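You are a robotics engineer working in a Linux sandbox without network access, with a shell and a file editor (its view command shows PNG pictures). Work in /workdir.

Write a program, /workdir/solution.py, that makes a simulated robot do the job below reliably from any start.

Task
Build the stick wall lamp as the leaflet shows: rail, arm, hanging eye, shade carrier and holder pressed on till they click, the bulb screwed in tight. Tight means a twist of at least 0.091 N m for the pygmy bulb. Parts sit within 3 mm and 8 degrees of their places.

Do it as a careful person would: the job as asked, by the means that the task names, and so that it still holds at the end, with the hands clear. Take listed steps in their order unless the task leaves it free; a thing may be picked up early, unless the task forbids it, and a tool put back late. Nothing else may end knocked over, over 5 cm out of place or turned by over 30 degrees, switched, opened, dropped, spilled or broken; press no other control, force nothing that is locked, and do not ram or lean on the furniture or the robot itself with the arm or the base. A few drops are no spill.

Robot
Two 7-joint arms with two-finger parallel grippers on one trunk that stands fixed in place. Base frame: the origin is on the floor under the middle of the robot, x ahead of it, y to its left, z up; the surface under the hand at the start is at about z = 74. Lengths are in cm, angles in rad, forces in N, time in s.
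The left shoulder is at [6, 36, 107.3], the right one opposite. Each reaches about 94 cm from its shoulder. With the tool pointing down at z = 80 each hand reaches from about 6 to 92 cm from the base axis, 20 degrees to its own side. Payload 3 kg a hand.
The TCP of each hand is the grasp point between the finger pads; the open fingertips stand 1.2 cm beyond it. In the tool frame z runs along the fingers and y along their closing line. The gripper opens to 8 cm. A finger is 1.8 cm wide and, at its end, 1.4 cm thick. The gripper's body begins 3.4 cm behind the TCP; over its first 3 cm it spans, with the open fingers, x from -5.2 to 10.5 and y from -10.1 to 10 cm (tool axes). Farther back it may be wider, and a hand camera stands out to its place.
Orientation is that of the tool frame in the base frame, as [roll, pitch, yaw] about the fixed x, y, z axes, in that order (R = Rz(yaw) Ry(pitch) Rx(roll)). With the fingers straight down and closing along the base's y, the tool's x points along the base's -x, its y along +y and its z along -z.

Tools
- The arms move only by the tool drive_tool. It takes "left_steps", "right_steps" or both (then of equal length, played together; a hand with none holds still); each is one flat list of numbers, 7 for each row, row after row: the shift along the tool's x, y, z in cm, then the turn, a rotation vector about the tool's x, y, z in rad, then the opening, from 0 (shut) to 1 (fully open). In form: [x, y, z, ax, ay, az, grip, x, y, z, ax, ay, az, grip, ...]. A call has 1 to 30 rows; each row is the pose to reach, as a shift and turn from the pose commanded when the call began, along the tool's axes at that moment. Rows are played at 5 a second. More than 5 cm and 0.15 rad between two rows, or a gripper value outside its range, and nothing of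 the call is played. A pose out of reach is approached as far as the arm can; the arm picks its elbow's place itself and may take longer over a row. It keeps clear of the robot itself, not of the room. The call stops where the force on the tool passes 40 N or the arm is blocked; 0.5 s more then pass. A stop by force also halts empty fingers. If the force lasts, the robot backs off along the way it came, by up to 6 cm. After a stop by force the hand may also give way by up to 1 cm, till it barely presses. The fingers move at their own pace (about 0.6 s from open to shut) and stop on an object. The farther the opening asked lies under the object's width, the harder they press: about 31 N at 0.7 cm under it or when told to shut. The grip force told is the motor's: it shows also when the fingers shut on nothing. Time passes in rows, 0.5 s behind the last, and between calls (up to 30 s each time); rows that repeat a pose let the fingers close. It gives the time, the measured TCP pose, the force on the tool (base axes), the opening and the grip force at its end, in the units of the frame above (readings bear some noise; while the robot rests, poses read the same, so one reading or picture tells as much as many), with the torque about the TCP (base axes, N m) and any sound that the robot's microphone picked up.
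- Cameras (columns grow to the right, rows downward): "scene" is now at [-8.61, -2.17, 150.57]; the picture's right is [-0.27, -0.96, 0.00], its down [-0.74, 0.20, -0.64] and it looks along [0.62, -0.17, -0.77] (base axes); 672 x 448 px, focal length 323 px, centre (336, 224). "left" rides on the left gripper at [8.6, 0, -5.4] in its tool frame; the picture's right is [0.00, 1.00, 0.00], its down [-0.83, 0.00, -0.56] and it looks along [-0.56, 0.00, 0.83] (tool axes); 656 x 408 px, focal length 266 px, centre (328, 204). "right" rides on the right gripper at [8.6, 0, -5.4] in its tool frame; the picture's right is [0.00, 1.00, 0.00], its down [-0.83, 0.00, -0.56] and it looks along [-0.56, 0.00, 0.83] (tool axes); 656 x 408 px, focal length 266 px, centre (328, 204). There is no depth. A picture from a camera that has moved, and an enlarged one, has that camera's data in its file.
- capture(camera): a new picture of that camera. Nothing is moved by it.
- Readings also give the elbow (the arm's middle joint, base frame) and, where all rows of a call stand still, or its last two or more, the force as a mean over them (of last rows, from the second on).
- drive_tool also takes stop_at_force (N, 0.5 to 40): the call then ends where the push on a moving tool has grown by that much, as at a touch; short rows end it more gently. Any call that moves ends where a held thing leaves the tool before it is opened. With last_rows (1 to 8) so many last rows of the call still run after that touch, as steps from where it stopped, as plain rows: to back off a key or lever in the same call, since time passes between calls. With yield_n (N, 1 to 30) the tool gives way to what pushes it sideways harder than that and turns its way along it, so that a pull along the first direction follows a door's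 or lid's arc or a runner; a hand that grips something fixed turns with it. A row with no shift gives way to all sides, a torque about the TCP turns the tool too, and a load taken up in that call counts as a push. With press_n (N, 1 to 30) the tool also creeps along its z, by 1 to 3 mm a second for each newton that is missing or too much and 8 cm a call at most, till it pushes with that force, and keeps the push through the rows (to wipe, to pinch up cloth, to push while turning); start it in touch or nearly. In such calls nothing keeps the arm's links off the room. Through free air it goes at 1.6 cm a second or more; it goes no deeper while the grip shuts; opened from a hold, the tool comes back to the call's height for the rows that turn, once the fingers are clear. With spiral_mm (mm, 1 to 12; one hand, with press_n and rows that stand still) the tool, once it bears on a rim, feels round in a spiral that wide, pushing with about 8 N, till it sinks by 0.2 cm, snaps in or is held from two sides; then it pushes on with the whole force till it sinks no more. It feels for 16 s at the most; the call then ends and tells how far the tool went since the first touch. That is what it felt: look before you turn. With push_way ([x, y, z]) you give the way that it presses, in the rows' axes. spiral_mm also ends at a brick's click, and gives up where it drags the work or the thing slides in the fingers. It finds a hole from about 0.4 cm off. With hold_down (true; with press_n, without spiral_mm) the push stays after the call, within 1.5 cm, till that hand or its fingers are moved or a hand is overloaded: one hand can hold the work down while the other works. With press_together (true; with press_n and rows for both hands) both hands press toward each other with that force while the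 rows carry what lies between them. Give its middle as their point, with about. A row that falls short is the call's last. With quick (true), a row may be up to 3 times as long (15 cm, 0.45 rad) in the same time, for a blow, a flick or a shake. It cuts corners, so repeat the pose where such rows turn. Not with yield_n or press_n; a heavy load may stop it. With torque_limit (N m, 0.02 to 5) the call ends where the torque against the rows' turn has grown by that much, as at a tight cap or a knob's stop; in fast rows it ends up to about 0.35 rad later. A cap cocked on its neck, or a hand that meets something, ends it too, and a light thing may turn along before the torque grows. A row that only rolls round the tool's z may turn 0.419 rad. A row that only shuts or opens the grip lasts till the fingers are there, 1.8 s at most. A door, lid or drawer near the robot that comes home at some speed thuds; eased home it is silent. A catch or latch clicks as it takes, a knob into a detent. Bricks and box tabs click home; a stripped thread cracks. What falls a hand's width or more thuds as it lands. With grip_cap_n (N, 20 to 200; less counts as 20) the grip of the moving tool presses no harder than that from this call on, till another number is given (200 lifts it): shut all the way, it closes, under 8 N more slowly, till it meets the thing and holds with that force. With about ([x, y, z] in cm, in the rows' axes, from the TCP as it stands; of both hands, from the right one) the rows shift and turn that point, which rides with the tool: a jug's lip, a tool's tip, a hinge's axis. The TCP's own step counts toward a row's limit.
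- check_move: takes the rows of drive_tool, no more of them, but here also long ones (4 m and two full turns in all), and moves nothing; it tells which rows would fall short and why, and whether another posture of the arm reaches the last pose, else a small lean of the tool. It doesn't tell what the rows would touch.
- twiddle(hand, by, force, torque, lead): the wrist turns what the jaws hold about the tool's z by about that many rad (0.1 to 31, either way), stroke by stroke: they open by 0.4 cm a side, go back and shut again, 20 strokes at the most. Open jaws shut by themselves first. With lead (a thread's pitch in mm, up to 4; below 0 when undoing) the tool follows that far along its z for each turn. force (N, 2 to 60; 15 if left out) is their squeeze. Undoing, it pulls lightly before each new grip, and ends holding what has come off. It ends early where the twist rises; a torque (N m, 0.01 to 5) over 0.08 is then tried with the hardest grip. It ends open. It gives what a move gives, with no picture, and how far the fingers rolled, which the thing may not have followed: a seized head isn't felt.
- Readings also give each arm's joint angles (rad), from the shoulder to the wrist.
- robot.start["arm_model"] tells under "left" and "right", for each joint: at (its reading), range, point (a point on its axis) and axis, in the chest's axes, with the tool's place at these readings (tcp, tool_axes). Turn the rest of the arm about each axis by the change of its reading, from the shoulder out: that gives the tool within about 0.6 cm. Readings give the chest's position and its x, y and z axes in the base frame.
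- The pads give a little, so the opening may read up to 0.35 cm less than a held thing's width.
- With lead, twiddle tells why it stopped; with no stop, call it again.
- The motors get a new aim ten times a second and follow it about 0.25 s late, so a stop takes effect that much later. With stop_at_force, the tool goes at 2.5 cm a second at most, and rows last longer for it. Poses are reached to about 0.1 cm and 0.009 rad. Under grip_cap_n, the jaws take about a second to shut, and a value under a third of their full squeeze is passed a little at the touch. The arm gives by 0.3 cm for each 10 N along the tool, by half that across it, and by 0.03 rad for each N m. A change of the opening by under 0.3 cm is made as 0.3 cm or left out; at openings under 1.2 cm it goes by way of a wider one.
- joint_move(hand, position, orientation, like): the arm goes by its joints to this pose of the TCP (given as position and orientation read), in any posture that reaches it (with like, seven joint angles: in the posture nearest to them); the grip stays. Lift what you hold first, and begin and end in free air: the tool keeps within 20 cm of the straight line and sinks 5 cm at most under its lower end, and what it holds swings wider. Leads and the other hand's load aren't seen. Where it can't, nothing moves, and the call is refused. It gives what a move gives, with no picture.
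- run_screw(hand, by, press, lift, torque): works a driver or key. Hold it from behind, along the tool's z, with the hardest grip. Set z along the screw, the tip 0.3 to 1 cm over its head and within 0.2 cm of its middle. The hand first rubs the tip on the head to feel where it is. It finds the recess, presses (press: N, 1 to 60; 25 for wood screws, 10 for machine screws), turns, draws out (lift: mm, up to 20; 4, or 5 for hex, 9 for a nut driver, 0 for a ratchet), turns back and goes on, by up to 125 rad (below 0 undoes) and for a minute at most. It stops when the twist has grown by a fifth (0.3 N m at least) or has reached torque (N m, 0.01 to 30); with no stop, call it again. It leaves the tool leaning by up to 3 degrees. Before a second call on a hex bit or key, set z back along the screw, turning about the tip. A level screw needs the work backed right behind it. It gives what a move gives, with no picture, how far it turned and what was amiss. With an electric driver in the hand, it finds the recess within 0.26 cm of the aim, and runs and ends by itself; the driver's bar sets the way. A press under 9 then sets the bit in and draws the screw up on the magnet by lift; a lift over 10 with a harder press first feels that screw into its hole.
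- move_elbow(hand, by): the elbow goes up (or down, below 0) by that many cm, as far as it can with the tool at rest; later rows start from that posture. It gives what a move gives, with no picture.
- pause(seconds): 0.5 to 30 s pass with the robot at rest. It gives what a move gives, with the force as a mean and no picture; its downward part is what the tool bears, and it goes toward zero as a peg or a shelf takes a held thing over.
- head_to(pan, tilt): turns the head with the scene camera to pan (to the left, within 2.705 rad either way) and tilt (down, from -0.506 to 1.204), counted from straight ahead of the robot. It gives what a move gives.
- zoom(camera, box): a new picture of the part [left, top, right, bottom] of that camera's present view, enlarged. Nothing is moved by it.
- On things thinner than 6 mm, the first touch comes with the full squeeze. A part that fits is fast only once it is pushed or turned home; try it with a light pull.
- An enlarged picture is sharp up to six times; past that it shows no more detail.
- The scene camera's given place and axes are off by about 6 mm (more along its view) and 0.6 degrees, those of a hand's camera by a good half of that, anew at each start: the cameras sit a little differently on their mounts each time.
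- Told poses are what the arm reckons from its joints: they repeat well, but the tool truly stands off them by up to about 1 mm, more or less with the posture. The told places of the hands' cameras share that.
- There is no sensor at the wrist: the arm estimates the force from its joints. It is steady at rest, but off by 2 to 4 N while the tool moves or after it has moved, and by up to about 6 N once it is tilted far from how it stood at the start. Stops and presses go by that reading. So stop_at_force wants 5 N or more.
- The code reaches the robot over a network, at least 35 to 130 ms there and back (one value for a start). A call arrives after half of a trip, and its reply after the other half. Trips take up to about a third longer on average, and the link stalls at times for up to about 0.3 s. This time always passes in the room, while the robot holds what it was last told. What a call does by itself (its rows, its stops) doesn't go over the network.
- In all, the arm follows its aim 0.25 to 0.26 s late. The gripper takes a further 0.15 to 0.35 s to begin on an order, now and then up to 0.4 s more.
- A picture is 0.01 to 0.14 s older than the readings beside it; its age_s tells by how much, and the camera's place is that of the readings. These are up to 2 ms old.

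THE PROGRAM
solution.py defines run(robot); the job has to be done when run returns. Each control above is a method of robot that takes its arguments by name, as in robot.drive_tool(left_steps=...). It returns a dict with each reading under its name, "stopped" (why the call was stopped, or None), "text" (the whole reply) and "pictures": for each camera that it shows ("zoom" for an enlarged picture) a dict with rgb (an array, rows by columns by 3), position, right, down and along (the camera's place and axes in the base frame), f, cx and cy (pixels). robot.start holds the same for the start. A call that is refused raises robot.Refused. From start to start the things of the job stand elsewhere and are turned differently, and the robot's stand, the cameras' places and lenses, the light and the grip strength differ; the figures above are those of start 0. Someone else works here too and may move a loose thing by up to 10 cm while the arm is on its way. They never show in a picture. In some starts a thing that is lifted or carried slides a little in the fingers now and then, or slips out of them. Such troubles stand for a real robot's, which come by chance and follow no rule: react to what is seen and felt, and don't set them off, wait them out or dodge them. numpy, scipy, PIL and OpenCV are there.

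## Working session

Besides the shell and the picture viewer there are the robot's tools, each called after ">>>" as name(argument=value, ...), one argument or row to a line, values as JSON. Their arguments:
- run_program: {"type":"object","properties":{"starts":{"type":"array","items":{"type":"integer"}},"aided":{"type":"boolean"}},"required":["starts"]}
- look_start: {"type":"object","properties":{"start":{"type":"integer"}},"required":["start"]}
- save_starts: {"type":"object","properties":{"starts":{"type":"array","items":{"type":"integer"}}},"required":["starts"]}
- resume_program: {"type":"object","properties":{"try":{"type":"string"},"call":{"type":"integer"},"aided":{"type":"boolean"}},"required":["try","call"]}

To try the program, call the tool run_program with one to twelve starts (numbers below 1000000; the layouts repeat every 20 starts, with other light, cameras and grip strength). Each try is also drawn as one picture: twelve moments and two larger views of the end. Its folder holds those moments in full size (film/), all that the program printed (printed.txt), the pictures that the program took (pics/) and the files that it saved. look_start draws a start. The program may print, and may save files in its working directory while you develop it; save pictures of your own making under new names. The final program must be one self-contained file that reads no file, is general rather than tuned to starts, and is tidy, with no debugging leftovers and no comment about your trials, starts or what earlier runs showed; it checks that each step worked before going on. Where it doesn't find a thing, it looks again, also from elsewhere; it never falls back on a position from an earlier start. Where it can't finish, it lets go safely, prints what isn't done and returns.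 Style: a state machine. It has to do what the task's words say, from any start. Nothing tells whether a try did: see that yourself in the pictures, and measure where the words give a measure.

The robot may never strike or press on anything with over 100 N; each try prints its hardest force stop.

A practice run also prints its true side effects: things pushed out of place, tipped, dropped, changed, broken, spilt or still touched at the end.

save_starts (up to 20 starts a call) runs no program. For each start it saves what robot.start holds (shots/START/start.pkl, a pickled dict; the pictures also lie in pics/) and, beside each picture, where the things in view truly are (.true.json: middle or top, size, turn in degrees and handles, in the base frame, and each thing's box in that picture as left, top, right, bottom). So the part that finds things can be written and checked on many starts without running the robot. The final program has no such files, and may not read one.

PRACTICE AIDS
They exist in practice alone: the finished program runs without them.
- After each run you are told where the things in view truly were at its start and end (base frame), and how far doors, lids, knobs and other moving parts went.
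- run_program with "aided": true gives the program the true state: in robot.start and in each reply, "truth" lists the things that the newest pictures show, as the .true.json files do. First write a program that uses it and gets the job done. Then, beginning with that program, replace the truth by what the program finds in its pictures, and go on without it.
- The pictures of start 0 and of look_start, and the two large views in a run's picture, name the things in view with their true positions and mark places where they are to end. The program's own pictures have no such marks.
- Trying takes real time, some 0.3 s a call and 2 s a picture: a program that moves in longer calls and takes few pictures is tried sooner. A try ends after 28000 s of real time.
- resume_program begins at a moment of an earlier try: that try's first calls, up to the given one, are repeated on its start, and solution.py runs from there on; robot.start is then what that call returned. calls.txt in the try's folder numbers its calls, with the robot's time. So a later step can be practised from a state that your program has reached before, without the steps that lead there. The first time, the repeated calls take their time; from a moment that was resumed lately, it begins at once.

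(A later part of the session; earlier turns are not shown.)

```bash
cd /workdir; wc -l src/*.py dev/*.py; cat src/a_geo.py src/b_models.py
```

```text
    82 src/a_geo.py
   259 src/b_models.py
   193 src/c_fit.py
   144 src/d_board.py
   163 src/e_hand.py
   454 src/f_job.py
     7 dev/build.py
   109 dev/dbg.py
    14 dev/e1.py
    22 dev/e2.py
    31 dev/e3.py
     2 dev/ed.py
    54 dev/geo.py
     6 dev/lay.py
    74 dev/lib.py
    23 dev/meas.py
    17 dev/mont.py
     9 dev/ov.py
    25 dev/t1.py
    14 dev/t10.py
    14 dev/t11.py
    52 dev/t12.py
     3 dev/t13.py
    11 dev/t14.py
     4 dev/t15.py
    15 dev/t16.py
    13 dev/t2.py
    15 dev/t3.py
    39 dev/t4.py
    24 dev/t5.py
    11 dev/t6.py
     5 dev/t7.py
    20 dev/t8.py
     8 dev/t9.py
    22 dev/tl.py
    20 dev/x1.py
    15 dev/x2.py
    26 dev/x3.py
  2019 total
"""Builds the stick wall lamp with two arms.

Lengths are in cm.  Unless said otherwise, poses are 4x4 matrices in the frame of the craft
board: origin in the middle of its top, x along its long side to the robot's right, y away
from the robot, z up.
"""
import itertools
from dataclasses import dataclass, field

import cv2
import numpy as np
from scipy import ndimage
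from scipy.optimize import least_squares
from scipy.spatial import ConvexHull
from scipy.spatial.transform import Rotation

PI = np.pi


# ---------------------------------------------------------------------------- poses

def pose(shift=(0, 0, 0), turn=(0, 0, 0)):
    m = np.eye(4)
    m[:3, :3] = Rotation.from_rotvec(turn).as_matrix()
    m[:3, 3] = shift
    return m


def flat(x, y, z=0.0, yaw=0.0):
    return pose((x, y, z), (0, 0, yaw))


def from_vector(v):
    return pose(v[:3], v[3:6])


def to_vector(m):
    return np.r_[m[:3, 3], Rotation.from_matrix(m[:3, :3]).as_rotvec()]


def inverse(m):
    out = np.eye(4)
    out[:3, :3] = m[:3, :3].T
    out[:3, 3] = -m[:3, :3].T @ m[:3, 3]
    return out


def apply(m, points):
    return np.asarray(points, float) @ m[:3, :3].T + m[:3, 3]


def apart(a, b):
    """Distance and angle between two poses."""
    v = to_vector(inverse(a) @ b)
    return np.linalg.norm(v[:3]), np.linalg.norm(v[3:])


def between(a, b, share):
    return a @ from_vector(to_vector(inverse(a) @ b) * share)


def raised(m, height):
    return flat(0, 0, height) @ m


def yaw_of(m):
    return np.arctan2(m[1, 0], m[0, 0])


def unit(v):
    return v / np.maximum(np.linalg.norm(v, axis=-1, keepdims=True), 1e-9)


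def lattice(*axes):
    return np.stack(np.meshgrid(*axes, indexing="ij"), -1).reshape(-1, len(axes))


def span(reach, step):
    n = int(np.ceil(reach / step - 1e-6))
    return np.arange(-n, n + 1) * step


# ---------------------------------------------------------------------------- shapes

def box(x0, x1, y0, y1, z0, z1):
    return lattice((x0, x1), (y0, y1), (z0, z1)).astype(float)


def square(half, z0, z1):
    return box(-half, half, -half, half, z0, z1)


def arc(a, b, radius, start=0.0, end=2 * PI, n=33):
    t = np.linspace(start, end, n)
    return np.c_[a + radius * np.cos(t), b + radius * np.sin(t)]


def level(outline, z):
    return np.c_[np.asarray(outline, float), np.full(len(outline), z)]


def frame(x, half, z):
    return level([(x - half, -half), (x + half, -half), (x + half, half), (x - half, half),
                  (x - half, -half)], z)


def lathe(profile, x=0.0, n=32):
    return np.vstack([level(arc(x, 0, r, n=n + 1)[:-1], z) for r, z in profile])


def slab(outline, y0, y1):
    """An outline in the xz plane, drawn out along y."""
    return np.array([(x, y, z) for x, z in outline for y in (y0, y1)], float)


def stick(a, b, y0, y1, radius=0.475):
    """A lolly stick with round ends about the points a and b of the xz plane."""
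    t = np.arctan2(b[1] - a[1], b[0] - a[0])
    return slab(np.vstack([arc(*b, radius, t - PI / 2, t + PI / 2, 11),
                           arc(*a, radius, t + PI / 2, t + 3 * PI / 2, 11)]), y0, y1)


class Shape:
    """A union of convex solids, with the points on its edges that a camera can pick out.

    Marks are further lines on its surface; blanks are solids whose edges do not show."""

    def __init__(self, solids=(), marks=(), blanks=(), step=0.15):
        self.source = (solids, marks, blanks)
        hulls = [ConvexHull(s) for s in (*solids, *blanks)]
        self.corners = [h.points[h.vertices] for h in hulls]
        self.planes = [np.unique(h.equations.round(5), axis=0) for h in hulls]
        self.low = np.vstack(self.corners).min(0)
        self.high = np.vstack(self.corners).max(0)
        self.middle = (self.low + self.high) / 2
        rows = [np.zeros((0, 13))]
        for k, hull in enumerate(hulls[:len(solids)]):
            edges = np.vstack([self._samples(*e, step) for e in self._edges(hull)])
            at, n1, n2 = edges[:, :3], edges[:, 6:9], edges[:, 9:12]
            filled = sum(self.holds(at + 0.02 * unit(way), skip=k).astype(int)
                         for way in (n1 - n2, n2 - n1, n1 + n2))
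            rows.append(edges[filled % 2 == 0])
        for line in marks:
            rows += [self._samples(a, b, np.zeros(3), np.zeros(3), step)
                     for a, b in zip(line[:-1], line[1:])]
        rows = np.vstack(rows)
        self.at, self.along, self.n1, self.n2 = (rows[:, i:i + 3] for i in (0, 3, 6, 9))
        self.length = rows[:, 12]
        self.sharp = (self.n1 * self.n2).sum(1) < 0.85

    def joined(self, other, at, plain=False):
        """This shape and another one, whose edges are left out if it is plain."""
        solids, marks, blanks = ([apply(at, s) for s in group] for group in other.source)
        added = ([], [], solids + blanks) if plain else (solids, marks, blanks)
        return Shape(*([*mine, *more] for mine, more in zip(self.source, added)))

    @staticmethod
    def _edges(hull):
        for i, j in itertools.product(range(len(hull.simplices)), range(3)):
            other = hull.neighbors[i, j]
            n1, n2 = hull.equations[i, :3], hull.equations[other, :3]
            if other > i and n1 @ n2 < 0.9999:
                yield (*hull.points[np.delete(hull.simplices[i], j)], n1, n2)

    @staticmethod
    def _samples(a, b, n1, n2, step):
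        length = np.linalg.norm(b - a)
        n = max(1, round(length / step))
        at = a + np.outer((np.arange(n) + 0.5) / n, b - a)
        return np.c_[at, np.tile(np.r_[unit(b - a), n1, n2, length / n], (n, 1))]

    def distance(self, points, skip=None):
        """A lower bound of the distance to the surface; below zero inside."""
        out = np.full(len(points), np.inf)
        for k, (planes, corners) in enumerate(zip(self.planes, self.corners)):
            if k != skip:
                beyond = np.maximum(np.maximum(corners.min(0) - points, points - corners.max(0)), 0)
                far = np.linalg.norm(beyond, axis=1)
                near = (points @ planes[:, :3].T + planes[:, 3]).max(1)
                out = np.minimum(out, np.where(far > 0, np.maximum(far, near), near))
        return out

    def holds(self, points, skip=None):
        return self.distance(points, skip) < 0

    def hides(self, points, eye):
        """Which of the points this shape hides from the eye."""
        rays = eye - points
        first = 0.04 / np.linalg.norm(rays, axis=1)
        hidden = np.zeros(len(points), bool)
        for planes in self.planes:
            height = points @ planes[:, :3].T + planes[:, 3] + 0.012
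            rate = rays @ planes[:, :3].T
            t = -height / np.where(np.abs(rate) < 1e-9, 1e-9, rate)
            enter = np.maximum(np.where(rate <= -1e-9, t, -np.inf).max(1), first)
            leave = np.minimum(np.where(rate > -1e-9, t, np.inf).min(1), 1.0)
            hidden |= enter < leave
        return hidden

    def outline(self, eye):
        """Indices of the creases and contours that face the eye."""
        rays = eye - self.at
        a, b = (rays * self.n1).sum(1), (rays * self.n2).sum(1)
        return np.nonzero(np.where(self.sharp, np.maximum(a, b) >= 0, a * b < 0))[0]


def plate_shape():
    def wall(x0, x1, inner, outer):
        lip = inner + 0.13 * np.sign(outer - inner)
        return np.vstack([box(x0, x1, inner, outer, 0.6, 1.07), box(x0, x1, lip, outer, 1.2, 1.2)])

    solids = [lathe([(0.25, 0.6), (0.25, 1.3), (0.14, 1.45)], x, 16) for x in (-5.8, 3.2)]
    solids.append(np.vstack([square(0.25, 0.6, 1.35), square(0.13, 1.5, 1.5)]) + (-9.8, 0, 0))
    for side in (1, -1):
        solids += [wall(-8.85, -3.11, 1.43 * side, 1.76 * side),
                   wall(-8.85, -4.65, 0.96 * side, 0.62 * side),
                   box(-8.85, -8.54, 0.96 * side, 1.43 * side, 0.6, 1.19),
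                   box(-3.46, -3.11, 1.05 * side, 1.43 * side, 0.6, 1.19)]
    ends = [level([(x, -5.1), (x, 5.1)], 0.6) for x in (-10.65, 10.65)]
    return Shape(solids, ends, [box(-10.65, 10.65, -5.55, 5.55, 0, 0.6)])


def rail_shape(*stand):
    left = np.vstack([arc(-5.225, 0.475, 0.475, PI / 2, 3 * PI / 2, 11),
                      [(-3.21, 0), (-3.21, 0.85), (-3.31, 0.95)]])
    right = np.vstack([arc(5.225, 0.475, 0.475, -PI / 2, PI / 2, 11),
                       [(-2.19, 0), (-2.19, 0.85), (-2.09, 0.95)]])
    holes = [frame(x, 0.29, z) for x in (-4.5, 4.5) for z in (0, 0.95)]
    return Shape([slab(left, -0.5, 0.5), slab(right, -0.5, 0.5), box(-3.21, -2.19, -0.5, 0.5, 0, 0.65), *stand],
                 holes)


def brace_shape(*stand):
    return Shape([box(-2.5, 2.5, -0.19, 0.19, 0, 0.95), box(1.55, 2.5, -0.19, 0.19, 0.95, 5.8),
                  stick((-1.84, 0.8), (1.97, 6.0), -0.19, 0.19, 0.465), *stand])


def arm_shape(*stand):
    leg = np.vstack([arc(0, 0.475, 0.475, PI, 2 * PI, 11), [(0.475, 10.6), (-0.475, 10.6)]])
    tenon = np.vstack([box(-0.475, 0.475, -0.5, 0.5, 0.6, 11.68), box(-0.35, 0.35, -0.5, 0.5, 11.79, 11.79)])
    return Shape([slab(leg, 0.54, 0.93), slab(leg, -0.54, -0.93), tenon, *stand])


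def eye_shape(*stand):
    ring = [level(arc(-2.05, 0, r, 0.45, 2 * PI - 0.45), 0.11) for r in (0.93, 0.72)]
    return Shape([square(0.59, 0, 1.18), box(-1.25, -0.59, -0.39, 0.39, 0, 0.2), *stand],
                 [frame(0, 0.29, 1.18), frame(0, 0.29, 0), *ring],
                 [lathe([(0.9, 0.05), (0.9, 0.1)], -2.05, 12)], step=0.08)


def carrier_shape(*stand):
    ring = lathe([(2.44, 1.64), (2.44, 2.35), (2.2, 2.65)])
    return Shape([square(0.93, 0, 1.24), square(2.89, 1.24, 1.64), ring, *stand], [frame(0, 1.04, 2.65)])


def holder_shape(*stand):
    barrel = lathe([(1.5, 0.9), (1.5, 4.22), (1.4, 4.3)])
    return Shape([square(0.9, 0, 0.9), barrel, *stand], [level(arc(0, 0, 0.9), 4.3)])


def bulb_shape(*stand):
    thread = lathe([(0.28, 0), (0.66, 0.5), (0.66, 1.6)], n=24)
    cap = lathe([(0.66, 1.6), (0.78, 1.85), (0.78, 2.3)], n=24)
    return Shape([thread, cap, *stand])


def shade_shape(*stand):
    slat = stick((0, 0.47), (0, 10.92), 2.62, 2.8, 0.47)
    return Shape([*(apply(flat(0, 0, 0, k * PI / 8), slat) for k in range(16)), *stand], step=0.3)


def hand_boxes(gap):
    """The fingers, palm, camera and wrist in the tool frame."""
    boxes = [box(-2.3, 2.3, -10.1, 10.1, -11, -3.4), box(-5.2, -2.3, -1.8, 1.8, -8.4, -4.4),
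             box(2.3, 8.0, -1.5, 1.5, -10.0, -6.5), box(7.4, 11.0, -1.5, 1.5, -8.5, -4.9),
             box(-4.5, 4.5, -4.5, 4.5, -29, -11), box(-3, 3, -9, -4.5, -15, -11)]
    for side in (1, -1):
        face = side * gap / 2
        boxes += [box(-0.92, 0.92, face, face + 1.42 * side, -0.8, 1.2),
                  box(-1.1, 1.1, face, face + 2.3 * side, -3.4, -0.8)]
    return boxes


def surface_points(boxes, step=1.0):
    points = []
    for corners in boxes:
        low, high = corners.min(0), corners.max(0)
        counts = np.ceil((high - low) / step).astype(int).clip(2) + 1
        grid = lattice(*map(np.linspace, low, high, counts))
        points.append(grid[((grid == low) | (grid == high)).any(1)])
    return np.vstack(points)


@dataclass(eq=False)
class Kind:
    """What is known of a part beforehand.  Its own frame has its origin in the middle of its foot."""
    name: str
    build: object            # makes its shape
    stand: tuple = ()        # solids of the stand that it is kept on
    stand_z: float = 0.0     # height of its foot when on the stand
    turns: int = 1           # it is the same after this share of a full turn
    grips: int = 2           # directions from which the fingers can close on it
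    grip: tuple = (0, 0, 0)  # where they do so
    width: float = 0.0       # their gap on it
    room: float = 1.0        # how much farther they open on each side
    squeeze: float = 200     # limit of the grip force
    entry: float = 0.0       # its way from the first possible touch to its place
    hover: float = 1.0       # how far over that touch it is brought in
    clicks: bool = False
    sight: float = 3.0       # radius of the region about its foot that shows the fit

    def __post_init__(self):
        self.shape = self.build()
        self.stored = self.build(*self.stand) if self.stand else self.shape


PLATE = Kind("back plate", plate_shape)
RAIL = Kind("rail", rail_shape, [box(x - 0.3, x + 0.3, -1.2, 1.2, -0.8, 0) for x in (-3.2, 3.2)], 0.8,
            grip=(0, 0, 1.45), width=0.95, entry=0.85, clicks=True, sight=6.0)
BRACE = Kind("brace", brace_shape, [box(-2.96, 2.96, -0.62, 0.62, 0, 0.8)],
             grip=(1.6, 0, 6.0), width=0.35, room=0.42, entry=0.6, sight=4.0)
ARM = Kind("arm", arm_shape, [box(-1.1, 1.1, -1.57, 1.57, 0, 2.4)], turns=2,
           grip=(0, 0, 9.8), width=1.82, entry=6.45, clicks=True, sight=7.0)
EYE = Kind("hanging eye", eye_shape, grip=(-0.25, 0, 1.55), width=1.12, room=0.7, entry=0.9, clicks=True)
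CARRIER = Kind("shade carrier", carrier_shape, turns=4, grips=4,
               grip=(0, 0, 1.8), width=5.71, entry=1.2, clicks=True, sight=4.5)
HOLDER = Kind("holder", holder_shape, [square(1.65, -0.1, 0.9)], 0.1, turns=4, grips=16,
              grip=(0, 0, 3.3), width=2.83, entry=0.95, clicks=True, sight=4.0)
BULB = Kind("bulb", bulb_shape, [lathe([(1.5, 0), (1.5, 1.7)], n=24)], turns=16, grips=16,
            grip=(0, 0, 4.4), width=2.48, squeeze=20, entry=1.65)
SHADE = Kind("shade", shade_shape, turns=16, grips=16,
             grip=(0, 0, 9.6), width=5.6, squeeze=20, entry=1.0, hover=9.3, sight=5.0)
GLASS = Shape(blanks=[lathe([(0.8, 2.3), (1.3, 4.0), (1.3, 5.0), (0.5, 6.4)], n=12)])

# The leaflet's steps: each part with its place on the back plate.
STEPS = [(RAIL, (-1.3, 0, 0.6)), (BRACE, (-6.0, 1.2, 0.6)), (BRACE, (-6.0, -1.2, 0.6)),
         (ARM, (-4.0, 0, 0.65)), (EYE, (-9.8, 0, 0.6)), (CARRIER, (-4.0, 0, 11.25)),
         (HOLDER, (-4.0, 0, 12.95)), (BULB, (-4.0, 0, 15.6)), (SHADE, (-4.0, 0, 12.89))]
HOLDER_BARREL = (-4.0, 0, 15.6)
```

```bash
cd /workdir; cat src/c_fit.py src/d_board.py
```

```text
# ---------------------------------------------------------------------------- fitting shapes to pictures

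class View:
    """A picture with the pose of its camera, and the solids that may block the sight."""

    def __init__(self, picture, camera, blockers=()):
        self.rgb = np.asarray(picture["rgb"], np.float32)[..., :3]
        self.f, self.centre = picture["f"], np.array([picture["cx"], picture["cy"]], float)
        self.size = np.array(self.rgb.shape[1::-1])
        self.camera, self.blockers = camera, list(blockers)
        self.play = (0,) * 6
        self._maps = {}

    def project(self, points):
        """Pixel coordinates and depths."""
        q = (points - self.camera[:3, 3]) @ self.camera[:3, :3]
        depth = np.maximum(q[..., 2], 1e-3)
        return self.centre + self.f * q[..., :2] / depth[..., None], depth

    def cast(self, pixels, z=0.0):
        """Where the rays through these pixels meet a level plane."""
        rays = np.c_[(pixels - self.centre) / self.f, np.ones(len(pixels))] @ self.camera[:3, :3].T
        return self.camera[:3, 3] + rays * ((z - self.camera[2, 3]) / np.minimum(rays[:, 2:], -1e-3))

    def shows(self, pixels, margin=3):
        return ((pixels > margin) & (pixels < self.size - margin)).all(-1)

    @staticmethod
    def sample(image, pixels):
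        grid = (pixels.reshape(len(pixels), -1, 2) - 0.5).astype(np.float32)
        out = cv2.remap(image, grid, None, cv2.INTER_LINEAR, borderMode=cv2.BORDER_REPLICATE)
        return out.reshape(pixels.shape[:-1] + image.shape[2:])

    def green(self):
        """Where the picture has the colour of the board."""
        r, g, b = np.moveaxis(np.log(cv2.GaussianBlur(self.rgb, (0, 0), 0.7) + 5), -1, 0)
        return (g - r > 0.08) & (g - b > 0.15) & (g - b < 0.6)

    def edge_maps(self, slack):
        """For twelve directions, how clear an edge lies within slack pixels of each pixel."""
        slack = max(1, round(slack))
        if slack not in self._maps:
            blur = max(1.0, 0.3 * slack)
            image = cv2.GaussianBlur(self.rgb, (0, 0), blur)
            gain = (blur + 1.0) / 8 / (image.mean(2, keepdims=True) + 25)
            gx, gy = (cv2.Sobel(image, cv2.CV_32F, *d) * gain for d in ((1, 0), (0, 1)))
            xx, xy, yy = (gx * gx).mean(2), (gx * gy).mean(2), (gy * gy).mean(2)
            disc = cv2.getStructuringElement(cv2.MORPH_ELLIPSE, (2 * slack + 1,) * 2)
            maps = []
            for t in np.arange(12) * PI / 12:
                c, s = np.float32(np.cos(t)), np.float32(np.sin(t))
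                across = c * c * xx + 2 * c * s * xy + s * s * yy
                clear = (across / (xx + yy + 1e-9)) ** 4 * across / (across + 0.06 ** 2)
                maps.append(cv2.GaussianBlur(cv2.dilate(clear, disc), (0, 0), 0.5 * slack))
            self._maps[slack] = np.array(maps)
        return self._maps[slack]


@dataclass(eq=False)
class Body:
    """A shape at a pose, which a fit may change by about `play` along and about the axes `axes`."""
    shape: Shape
    pose: np.ndarray
    play: tuple = (0, 0, 0, 0, 0, 0)
    axes: np.ndarray = None
    support: float = 0.0
    seen: float = 0.0

    def pivot(self):
        return self.pose @ pose(self.shape.middle) if self.axes is None else self.axes


def visible_edges(view, body, others):
    """Edge points of a body in a view: places, pixels, normals, pixels per cm and lengths."""
    eye = view.camera[:3, 3]
    shape = body.shape
    index = shape.outline(apply(inverse(body.pose), eye))
    points = apply(body.pose, shape.at[index])
    keep = view.shows(view.project(points)[0]) & (points[:, 2] > -0.02)
    for other in (body, *others, *view.blockers):
        back = inverse(other.pose)
        keep[keep] = ~other.shape.hides(apply(back, points[keep]), apply(back, eye))
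    index, points = index[keep], points[keep]
    pixels, depth = view.project(points)
    run = (view.project(points + 0.01 * shape.along[index] @ body.pose[:3, :3].T)[0] - pixels) / 0.01
    scale = view.f / depth
    length = shape.length[index] * np.linalg.norm(run, axis=1) / scale
    return points, pixels, unit(run[:, ::-1] * (1, -1)), scale, length


def nearest_edges(view, pixels, normals, reach):
    """Offset in pixels and clearness of the best edge along each normal."""
    steps = np.arange(-np.ceil(reach) - 4, np.ceil(reach) + 4.1, 0.5)
    sideways = (normals[:, ::-1] * (1, -1))[:, None, None] * np.linspace(-2, 2, 3)[:, None]
    patch = view.sample(view.rgb, (pixels[:, None] + normals[:, None] * steps[:, None])[:, :, None] + sideways)
    profile = patch.mean(2)
    slope = np.sqrt((ndimage.gaussian_filter1d(profile, 2.0, axis=1, order=1) ** 2).mean(2)) * 2
    contrast = 2 * slope / (profile.mean(2) + 25)
    clear = contrast ** 2 / (contrast ** 2 + 0.05 ** 2)
    peak = (slope >= np.roll(slope, 1, 1)) & (slope > np.roll(slope, -1, 1)) & (np.abs(steps) <= reach)
    merit = peak * clear * contrast ** 0.3 * np.exp(-(steps / reach) ** 2)
    rows, k = np.arange(len(pixels)), merit.argmax(1).clip(1, len(steps) - 2)
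    before, at, after = (slope[rows, k + d] for d in (-1, 0, 1))
    offset = steps[k] + (0.25 * (before - after) / np.minimum(before - 2 * at + after, -1e-6)).clip(-0.5, 0.5)
    return offset, clear[rows, k] * peak[rows, k]


def refine(views, bodies, fixed=(), reaches=(0.15, 0.1, 0.06, 0.05)):
    """Moves the bodies, and the cameras if they have play, till the edges match the pictures."""
    play = np.concatenate([item.play for item in (*bodies, *views)]).astype(float)
    free = play > 0
    total = np.zeros(len(play))
    for reach in reaches:
        rows, misses, weights, owners, lengths, slack = [], [], [], [], [], []
        for (v, view), (b, body) in itertools.product(enumerate(views), enumerate(bodies)):
            others = [o for o in (*bodies, *fixed) if o is not body]
            points, pixels, normals, scale, length = visible_edges(view, body, others)
            if not len(points):
                continue
            offset, clear = nearest_edges(view, pixels, normals, max(1.5, reach * np.median(scale)))
            lever = np.c_[normals, -((pixels - view.centre) / view.f * normals).sum(1)] @ view.camera[:3, :3].T
            row = np.zeros((len(points), len(play)))
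            for column, axes, sign in ((b, body.pivot(), 1), (len(bodies) + v, view.camera, -1)):
                local = lever @ axes[:3, :3]
                row[:, 6 * column:6 * column + 6] = sign * np.c_[local, np.cross(apply(inverse(axes), points), local)]
            rows.append(row[:, free])
            misses.append(offset / scale)
            weights.append(clear)
            lengths.append(length)
            slack.append(np.maximum(0.04, 0.8 / scale))
            owners.append(np.full(len(points), b))
        if not rows:
            break
        rows, misses, weights, owners, lengths, slack = map(np.concatenate, (rows, misses, weights, owners, lengths, slack))
        step, left = np.zeros(len(play)), misses
        for _ in range(5):
            w = weights * lengths / 0.03 ** 2 / (1 + (left / (0.35 * reach)) ** 2)
            step[free] = np.linalg.solve(rows.T @ (rows * w[:, None]) + np.diag(play[free] ** -2.0),
                                         rows.T @ (w * misses) - total[free] / play[free] ** 2)
            left = misses - rows @ step[free]
        total += step
        for b, body in enumerate(bodies):
            axes = body.pivot()
            body.pose = axes @ from_vector(step[6 * b:6 * b + 6]) @ inverse(axes) @ body.pose
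            mine = owners == b
            body.seen = lengths[mine].sum()
            body.support = (weights * lengths * np.exp(-(left / slack) ** 2))[mine].sum() / max(body.seen, 1.0)
        for v, view in enumerate(views, len(bodies)):
            view.camera = view.camera @ from_vector(step[6 * v:6 * v + 6])


def search(views, body, moves, slack, fixed=(), keep=3):
    """The best distinct poses among moves (vectors in the body's pivot axes) by their edges."""
    axes = body.pivot()
    turns = Rotation.from_rotvec(moves[:, 3:]).as_matrix()
    score = np.zeros(len(moves))
    for view in views:
        points, _, normals, scale, length = visible_edges(view, body, fixed)
        if len(points) < 5:
            continue
        pick = np.searchsorted(np.cumsum(length), (np.arange(200) + 0.5) / 200 * length.sum())
        maps = view.edge_maps(slack * np.median(scale))
        way = np.round(np.arctan2(normals[pick, 1], normals[pick, 0]) / PI * 12).astype(int) % 12
        local = apply(inverse(axes), points[pick]) @ turns.transpose(0, 2, 1) + moves[:, None, :3]
        pixels = view.project(apply(axes, local))[0]
        u, v = np.moveaxis(pixels.clip(0, view.size - 1).astype(int), -1, 0)
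        score += np.where(view.shows(pixels, 0), maps[way, v, u], 0.2).mean(1) * length.sum()
    metric = moves * np.r_[1, 1, 1, [np.linalg.norm(body.shape.high - body.shape.low) / 3] * 3]
    found = []
    while len(found) < keep and score.max() > 0:
        best = score.argmax()
        found.append(axes @ from_vector(moves[best]) @ inverse(axes) @ body.pose)
        score[np.linalg.norm(metric - metric[best], axis=1) < 2.5 * slack] = 0
    return found


def locate(views, body, ranges, fixed=(), step=0.12):
    """Fits a body that may be off by the given ranges along and about its pivot axes."""
    radius = np.linalg.norm(body.shape.high - body.shape.low) / 2
    while True:
        grids = [span(r, step if k < 3 else step / radius * 1.5) for k, r in enumerate(ranges)]
        if np.prod([len(g) for g in grids]) < 12000:
            break
        step *= 1.15
    best = Body(body.shape, body.pose, body.play, body.axes)
    for start in search(views, body, lattice(*grids), 0.6 * step, fixed):
        trial = Body(body.shape, start, body.play, body.axes)
        refine(views, [trial], fixed, (1.3 * step, 0.12, 0.08, 0.05))
        if trial.support * trial.seen > best.support * best.seen:
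            best = trial
    return best


# ---------------------------------------------------------------------------- the board and what is on it

BOARD = np.array([37.0, 15.0])      # half its length and width
TABLE_Z, BOARD_THICKNESS = 74.0, 1.9
BOARD_RIM = Shape([box(-37, 37, -15, 15, -0.015, 0)], step=0.5)
VOXEL = 0.3


def camera_pose(picture):
    u, _, v = np.linalg.svd(np.array([picture["right"], picture["down"], picture["along"]], float).T)
    m = pose(picture["position"])
    m[:3, :3] = u @ v
    return m


def find_board(picture):
    """The rough pose of the board in the base frame, or None if it is not wholly in the picture."""
    view = View(picture, camera_pose(picture))
    mask = cv2.morphologyEx(view.green().astype(np.uint8), cv2.MORPH_OPEN, np.ones((3, 3)))
    count, labels, stats, _ = cv2.connectedComponentsWithStats(mask)
    if count < 2:
        return None
    rows, columns = np.nonzero(labels == 1 + stats[1:, cv2.CC_STAT_AREA].argmax())
    z = TABLE_Z + BOARD_THICKNESS
    points = view.cast(np.c_[columns, rows] + 0.5, z)[:, :2].astype(np.float32)
    centre, sides, angle = cv2.minAreaRect(points)
    if np.abs(np.sort(sides)[::-1] - 2 * BOARD).max() > 3.5:
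        return None
    yaw = np.radians(angle if sides[0] > sides[1] else angle + 90)
    return flat(*centre, z, yaw % PI - PI)


def grid_lines(view, reach):
    """Points of the board's grid, with the pixels at which they show and the lines' normals there."""
    across = lattice(np.arange(-35, 36, 2.0), np.arange(-13.5, 14, 1.0), [0.0])
    along = lattice(np.arange(-34.5, 35, 1.0), np.arange(-14, 15, 2.0), [0.0])
    points = np.vstack([across, along])
    ways = np.repeat([(0, 1.0, 0), (1.0, 0, 0)], [len(across), len(along)], axis=0)
    pixels, depth = view.project(points)
    keep = view.shows(pixels, 8) & (depth > 3)
    points, ways, pixels = points[keep], ways[keep], pixels[keep]
    if len(points) < 50:
        return points, pixels, pixels
    run = view.project(points + 0.3 * ways)[0] - pixels
    normals = unit(run[:, ::-1] * (1, -1))
    scale = 10 * np.abs(((view.project(points + 0.1 * ways[:, [1, 0, 2]])[0] - pixels) * normals).sum(1))
    steps = span(reach + 0.25, 0.02)
    patch = (pixels[:, None] + normals[:, None] * np.outer(scale, steps)[..., None])[:, :, None]
    patch = patch + run[:, None, None] * np.linspace(-1, 1, 7)[:, None]
    width = max(0.05, 0.8 / np.median(scale)) / 0.02
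    profile = view.sample(np.log(view.rgb.sum(2) + 10), patch).mean(2).astype(float)
    ridge = -ndimage.gaussian_filter1d(profile, width, axis=1, order=2, mode="nearest", truncate=6) * width ** 2
    rows, k = np.arange(len(points)), ridge[:, 12:-12].argmax(1) + 12
    before, at, after = (ridge[rows, k + d] for d in (-1, 0, 1))
    offset = steps[k] + 0.01 * (before - after) / np.minimum(before - 2 * at + after, -1e-9)
    clean = view.sample(cv2.erode(view.green().astype(np.float32), np.ones((3, 3))), patch).min((1, 2)) > 0.5
    good = clean & (at > 0.008) & (at >= np.maximum(before, after)) & (scale > 3.5)
    return points[good], (pixels + normals * (offset * scale)[:, None])[good], normals[good]


def register(view, rough):
    """Corrects a wide view's camera pose by the board's rim and grid.  Tells whether that worked."""
    mask = np.repeat(view.green()[..., None] * 200.0, 3, axis=2)
    outline = View({"rgb": mask, "f": view.f, "cx": view.centre[0], "cy": view.centre[1]}, view.camera, view.blockers)
    rim = Body(BOARD_RIM, np.eye(4), (2, 2, 0.5, 0.005, 0.005, 0.05))
    if rough:
        moves = lattice(span(3.6, 0.3), span(3, 0.3), [0], [0], [0], span(0.04, 0.01))
        rim.pose = (search([outline], rim, moves, 0.4) or [rim.pose])[0]
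    refine([outline], [rim], reaches=(1.2, 0.8, 0.5))
    view.camera = inverse(rim.pose) @ view.camera
    for reach in (0.7, 0.4, 0.2):
        points, pixels, normals = grid_lines(view, reach)
        if len(points) < 150:
            return False
        start = view.camera

        def misses(change):
            view.camera = start @ from_vector(change)
            return ((view.project(points)[0] - pixels) * normals).sum(1)

        left = misses(least_squares(misses, np.zeros(6), loss="soft_l1", f_scale=0.3).x)
    return np.median(np.abs(left)) < 0.4


def calibrate(told, true, board):
    """The board's pose in the base frame and the camera's offset, from told and true camera poses."""
    def misses(x):
        each = [to_vector(inverse(board @ from_vector(x[:6]) @ b) @ a @ from_vector(x[6:])) for a, b in zip(told, true)]
        return np.r_[(np.array(each) / ((0.04,) * 3 + (0.001,) * 3)).ravel(), x[6:] / ((0.4,) * 3 + (0.006,) * 3)]

    fit = least_squares(misses, np.zeros(12), loss="soft_l1")
    return board @ from_vector(fit.x[:6]), from_vector(fit.x[6:]), np.abs(fit.fun).max()


def carve(views):
    """A voxel map over the board: 1 where a thing may be, 0 where the board shows through."""
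    axes = span(BOARD[0], VOXEL), span(BOARD[1], VOXEL), (np.arange(40) + 0.5) * VOXEL
    points = lattice(*axes)
    free, hidden = np.zeros(len(points), bool), np.zeros(len(points), int)
    for view in views:
        pixels, depth = view.project(points)
        index = np.nonzero(view.shows(pixels) & (depth > 3))[0]
        u, v = pixels[index].astype(int).T
        green = cv2.erode(view.green().astype(np.uint8), np.ones((2, 2)))[v, u] > 0
        free[index[green]] = True
        hidden[index] += (np.abs(view.cast(pixels[index])[:, :2]) < BOARD - 0.3).all(1)
    return np.where(free, 0, np.where(hidden > 1, 1, 0.3)).astype(np.float32).reshape([len(a) for a in axes])


def match(volume, shape, rest, keep=4):
    """The best (score, pose) of a shape in the voxel map, lying as `rest` has it and turned any way."""
    corners = apply(rest, np.vstack(shape.corners))
    centre = np.r_[(corners.min(0) + corners.max(0))[:2] / 2, 0]
    radius = np.linalg.norm((corners - centre)[:, :2], axis=1).max()
    low, high = corners.min(0) - 1.2, corners.max(0) + 1.2
    low[2], high[2] = 0.1, min(high[2], volume.shape[2] * VOXEL - 0.01)
    cloud = np.random.default_rng(0).uniform(low, high, (6000, 3))
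    distance = shape.distance(apply(inverse(rest), cloud))
    inner, outer = cloud[distance < 0][:120], cloud[(distance > 0.5) & (distance < 1.2)]
    shaded = sum(shape.hides(apply(inverse(rest), outer - np.outer(outer[:, 2] + 0.1, way)),
                             apply(inverse(rest), 1e4 * np.array(way))).astype(int)
                 for way in ((0, 0, 1), (0.7, 0, 1), (-0.7, 0, 1), (0, 0.7, 1), (0, -0.7, 1)))
    outer = outer[shaded < 3][:200]
    weights = np.r_[np.full(len(inner), 1 / len(inner)), np.full(len(outer), -1 / len(outer))].astype(np.float32)
    pad = int((radius + 2) / VOXEL) + 2
    layers = np.ascontiguousarray(np.pad(volume, ((pad, pad), (pad, pad), (0, 0))).transpose(2, 0, 1))
    nx, ny = volume.shape[:2]
    best, best_yaw = np.full((nx, ny), -1, np.float32), np.zeros((nx, ny))
    for yaw in np.linspace(0, 2 * PI, 4 * int(np.ceil(PI * radius / 0.9)), endpoint=False):
        cells = apply(flat(0, 0, 0, yaw), np.vstack([inner, outer]) - centre) / VOXEL + (pad + 0.5, pad + 0.5, 0)
        score = np.zeros((nx, ny), np.float32)
        for (i, j, k), weight in zip(cells.astype(int), weights):
            score += weight * layers[k, i:i + nx, j:j + ny]
        best_yaw[score > best] = yaw
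        best = np.maximum(best, score)
    found = []
    for _ in range(keep):
        i, j = np.unravel_index(best.argmax(), best.shape)
        at = flat((i - nx // 2) * VOXEL, (j - ny // 2) * VOXEL, 0, best_yaw[i, j])
        found.append((float(best[i, j]), at @ pose(-centre) @ rest))
        best[max(0, i - 7):i + 8, max(0, j - 7):j + 8] = -1
    return found
```

```bash
cd /workdir; cat src/e_hand.py
```

```text
# ---------------------------------------------------------------------------- the hands

DOWN = pose(turn=(0, PI, 0))
OPEN = 8.0


class Trouble(Exception):
    """Something did not go as planned."""


def tool_pose(point, yaw, pitch=0.0):
    """Fingers down, the camera looking along the yaw; pitch swings the camera's sight downward."""
    return flat(*point, yaw) @ pose(turn=(0, pitch, 0)) @ DOWN


class Link:
    """The robot's controls, with the newest readings and the clicks that were heard."""

    def __init__(self, robot):
        self.robot, self.readings, self.clicks = robot, dict(robot.start), 0

    def __call__(self, control, **arguments):
        try:
            reply = getattr(self.robot, control)(**arguments)
        except self.robot.Refused as refusal:
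            raise Trouble(f"{control} was refused: {refusal}") from refusal
        if "left_position" in reply:
            self.readings = reply
        self.clicks += str(reply.get("heard")).count("snap")
        return reply


class Hand:
    def __init__(self, link, side):
        self.link, self.side = link, side
        self.sign = 1 if side == "left" else -1
        self.board = np.eye(4)       # the board in the base frame, as this arm reckons
        self.offset = np.eye(4)      # the camera's true pose against its told one
        self.aim = self.reading()    # the pose last commanded, in the base frame
        self.opening = self.gap
        self.load = None             # what it holds, as a body in the tool frame
        picture = link.readings["pictures"][side]
        self.mount = inverse(self.aim) @ camera_pose(picture)
        self.lens = {key: picture[key] for key in ("rgb", "f", "cx", "cy")}

    def reading(self):
        m = pose(self.link.readings[self.side + "_position"])
        m[:3, :3] = Rotation.from_euler("xyz", self.link.readings[self.side + "_orientation"]).as_matrix()
        return m

    @property
    def tool(self):
        return inverse(self.board) @ self.reading()

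    @property
    def gap(self):
        return self.link.readings[self.side + "_finger_gap"]

    @property
    def push(self):
        """The force with which the tool bears down."""
        return self.link.readings[self.side + "_force"][2]

    def body(self, with_camera=True):
        boxes = hand_boxes(self.gap)
        return Body(Shape(blanks=boxes if with_camera else boxes[:2] + boxes[6:]), self.tool)

    def swing(self, tool):
        """The tool's yaw from this hand's middle posture, counted outward."""
        middle = PI / 2 - 0.6 * self.sign
        across = tool[:3, 1]
        return -self.sign * ((np.arctan2(-across[0], across[1]) - middle + PI) % (2 * PI) - PI)

    def rows(self, steps, opening):
        return [float(x) for step in steps for x in (*step, np.clip(opening / OPEN, 0, 1))]

    def play(self, steps, **options):
        """Plays rows, given as vectors from the commanded pose, and keeps track of that pose."""
        reply = self.link("drive_tool", **{self.side + "_steps": self.rows(steps, self.opening)}, **options)
        self.aim = self.aim @ from_vector(steps[-1])
        if reply["stopped"] or "press_n" in options:
            self.aim = self.reading()
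        return reply

    def move(self, goal, speed=3.0, **options):
        """Goes straight to a pose, gently at both ends, at about `speed` cm a row."""
        while True:
            way = to_vector(inverse(self.aim) @ self.board @ goal)
            count = max(1, int(np.ceil(max(np.linalg.norm(way[:3]) / speed, np.linalg.norm(way[3:]) / 0.09))))
            shares = (1 - np.cos(np.linspace(0, PI, min(count, 29) + 2)[1:])) / 2 * min(1, 29 / count)
            reply = self.play(np.outer(shares, way), **options)
            if reply["stopped"] or count <= 29:
                break
        distance, angle = apart(self.aim, self.reading())
        self.aim = between(self.aim, self.reading(), 1.0 if distance > 0.15 or angle > 0.015 else 0.3)
        return reply

    def go(self, goal, speed=3.0):
        """A move through free air, which has to arrive."""
        for _ in range(2):
            stopped = self.move(goal, speed)["stopped"]
            distance, angle = apart(self.tool, goal)
            if stopped:
                raise Trouble(f"the {self.side} hand was stopped: {stopped}")
            if distance < 0.3 and angle < 0.03:
                return
        raise Trouble(f"the {self.side} hand fell short by {distance:.1f} cm and {angle:.2f} rad")

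    def feel(self, shift, force, pace=0.25):
        """Shifts the tool along the board's axes till it meets the force.  Tells whether it did."""
        way = np.r_[(inverse(self.aim) @ self.board)[:3, :3] @ shift, 0, 0, 0]
        count = int(np.clip(np.ceil(np.linalg.norm(shift) / pace), 1, 30))
        return bool(self.play(np.outer(np.arange(1, count + 1) / count, way), stop_at_force=force)["stopped"])

    def relax(self):
        """Takes back whatever the tool is pushed beyond where it stands."""
        if apart(self.aim, self.reading())[0] > 0.15:
            way = to_vector(inverse(self.aim) @ self.reading())
            self.play(np.outer((0.4, 0.8, 1), way))

    def set_gap(self, gap, squeeze=200):
        self.opening = min(gap, OPEN)
        self.play(np.zeros((2, 6)), grip_cap_n=squeeze)

    def reaches(self, *goals):
        steps = [to_vector(inverse(self.aim) @ self.board @ goal) for goal in goals]
        reply = self.link("check_move", **{self.side + "_steps": self.rows(steps, self.opening)})
        return not reply.get(self.side + " hand would fall short")

    def facing(self, point, distance, yaw, pitch):
        """The tool pose at which the camera has the point in the middle of its picture."""
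        tool = tool_pose((0, 0, 0), yaw, pitch)
        tool[:3, 3] = point - apply(tool @ self.mount, (0, 0, distance))
        return tool

    def view(self, picture):
        return View(picture, inverse(self.board) @ camera_pose(picture) @ self.offset, [self.body(False)])

    def look(self, points):
        """An enlarged picture that takes in these points."""
        whole = View(self.lens, self.tool @ self.mount @ self.offset)
        pixels = whole.project(np.asarray(points, float))[0].clip(0, whole.size)
        half = whole.size / 2 * np.clip((np.ptp(pixels, axis=0) / whole.size).max(), 1 / 6, 1)
        centre = ((pixels.min(0) + pixels.max(0)) / 2).clip(half, whole.size - half)
        corners = [int(round(x)) for x in (*(centre - half), *(centre + half))]
        return self.view(self.link("zoom", camera=self.side, box=corners)["pictures"]["zoom"])


def clearance(points, bodies, limit=5.0):
    """The least distance of the points from the bodies, the board and the leaflet's side of the table."""
    y, z = points[:, 1], points[:, 2]
    behind = np.maximum(BOARD[1] + 1.5 + 0.3 * z - y, z - 26)
    least = min(limit, z.min(), behind.min())
    for body in bodies:
        local = apply(inverse(body.pose), points)
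        near = ((local > body.shape.low - least) & (local < body.shape.high + least)).all(1)
        if near.any():
            least = min(least, body.shape.distance(local[near]).min())
        if least <= 0:
            break
    return least
```

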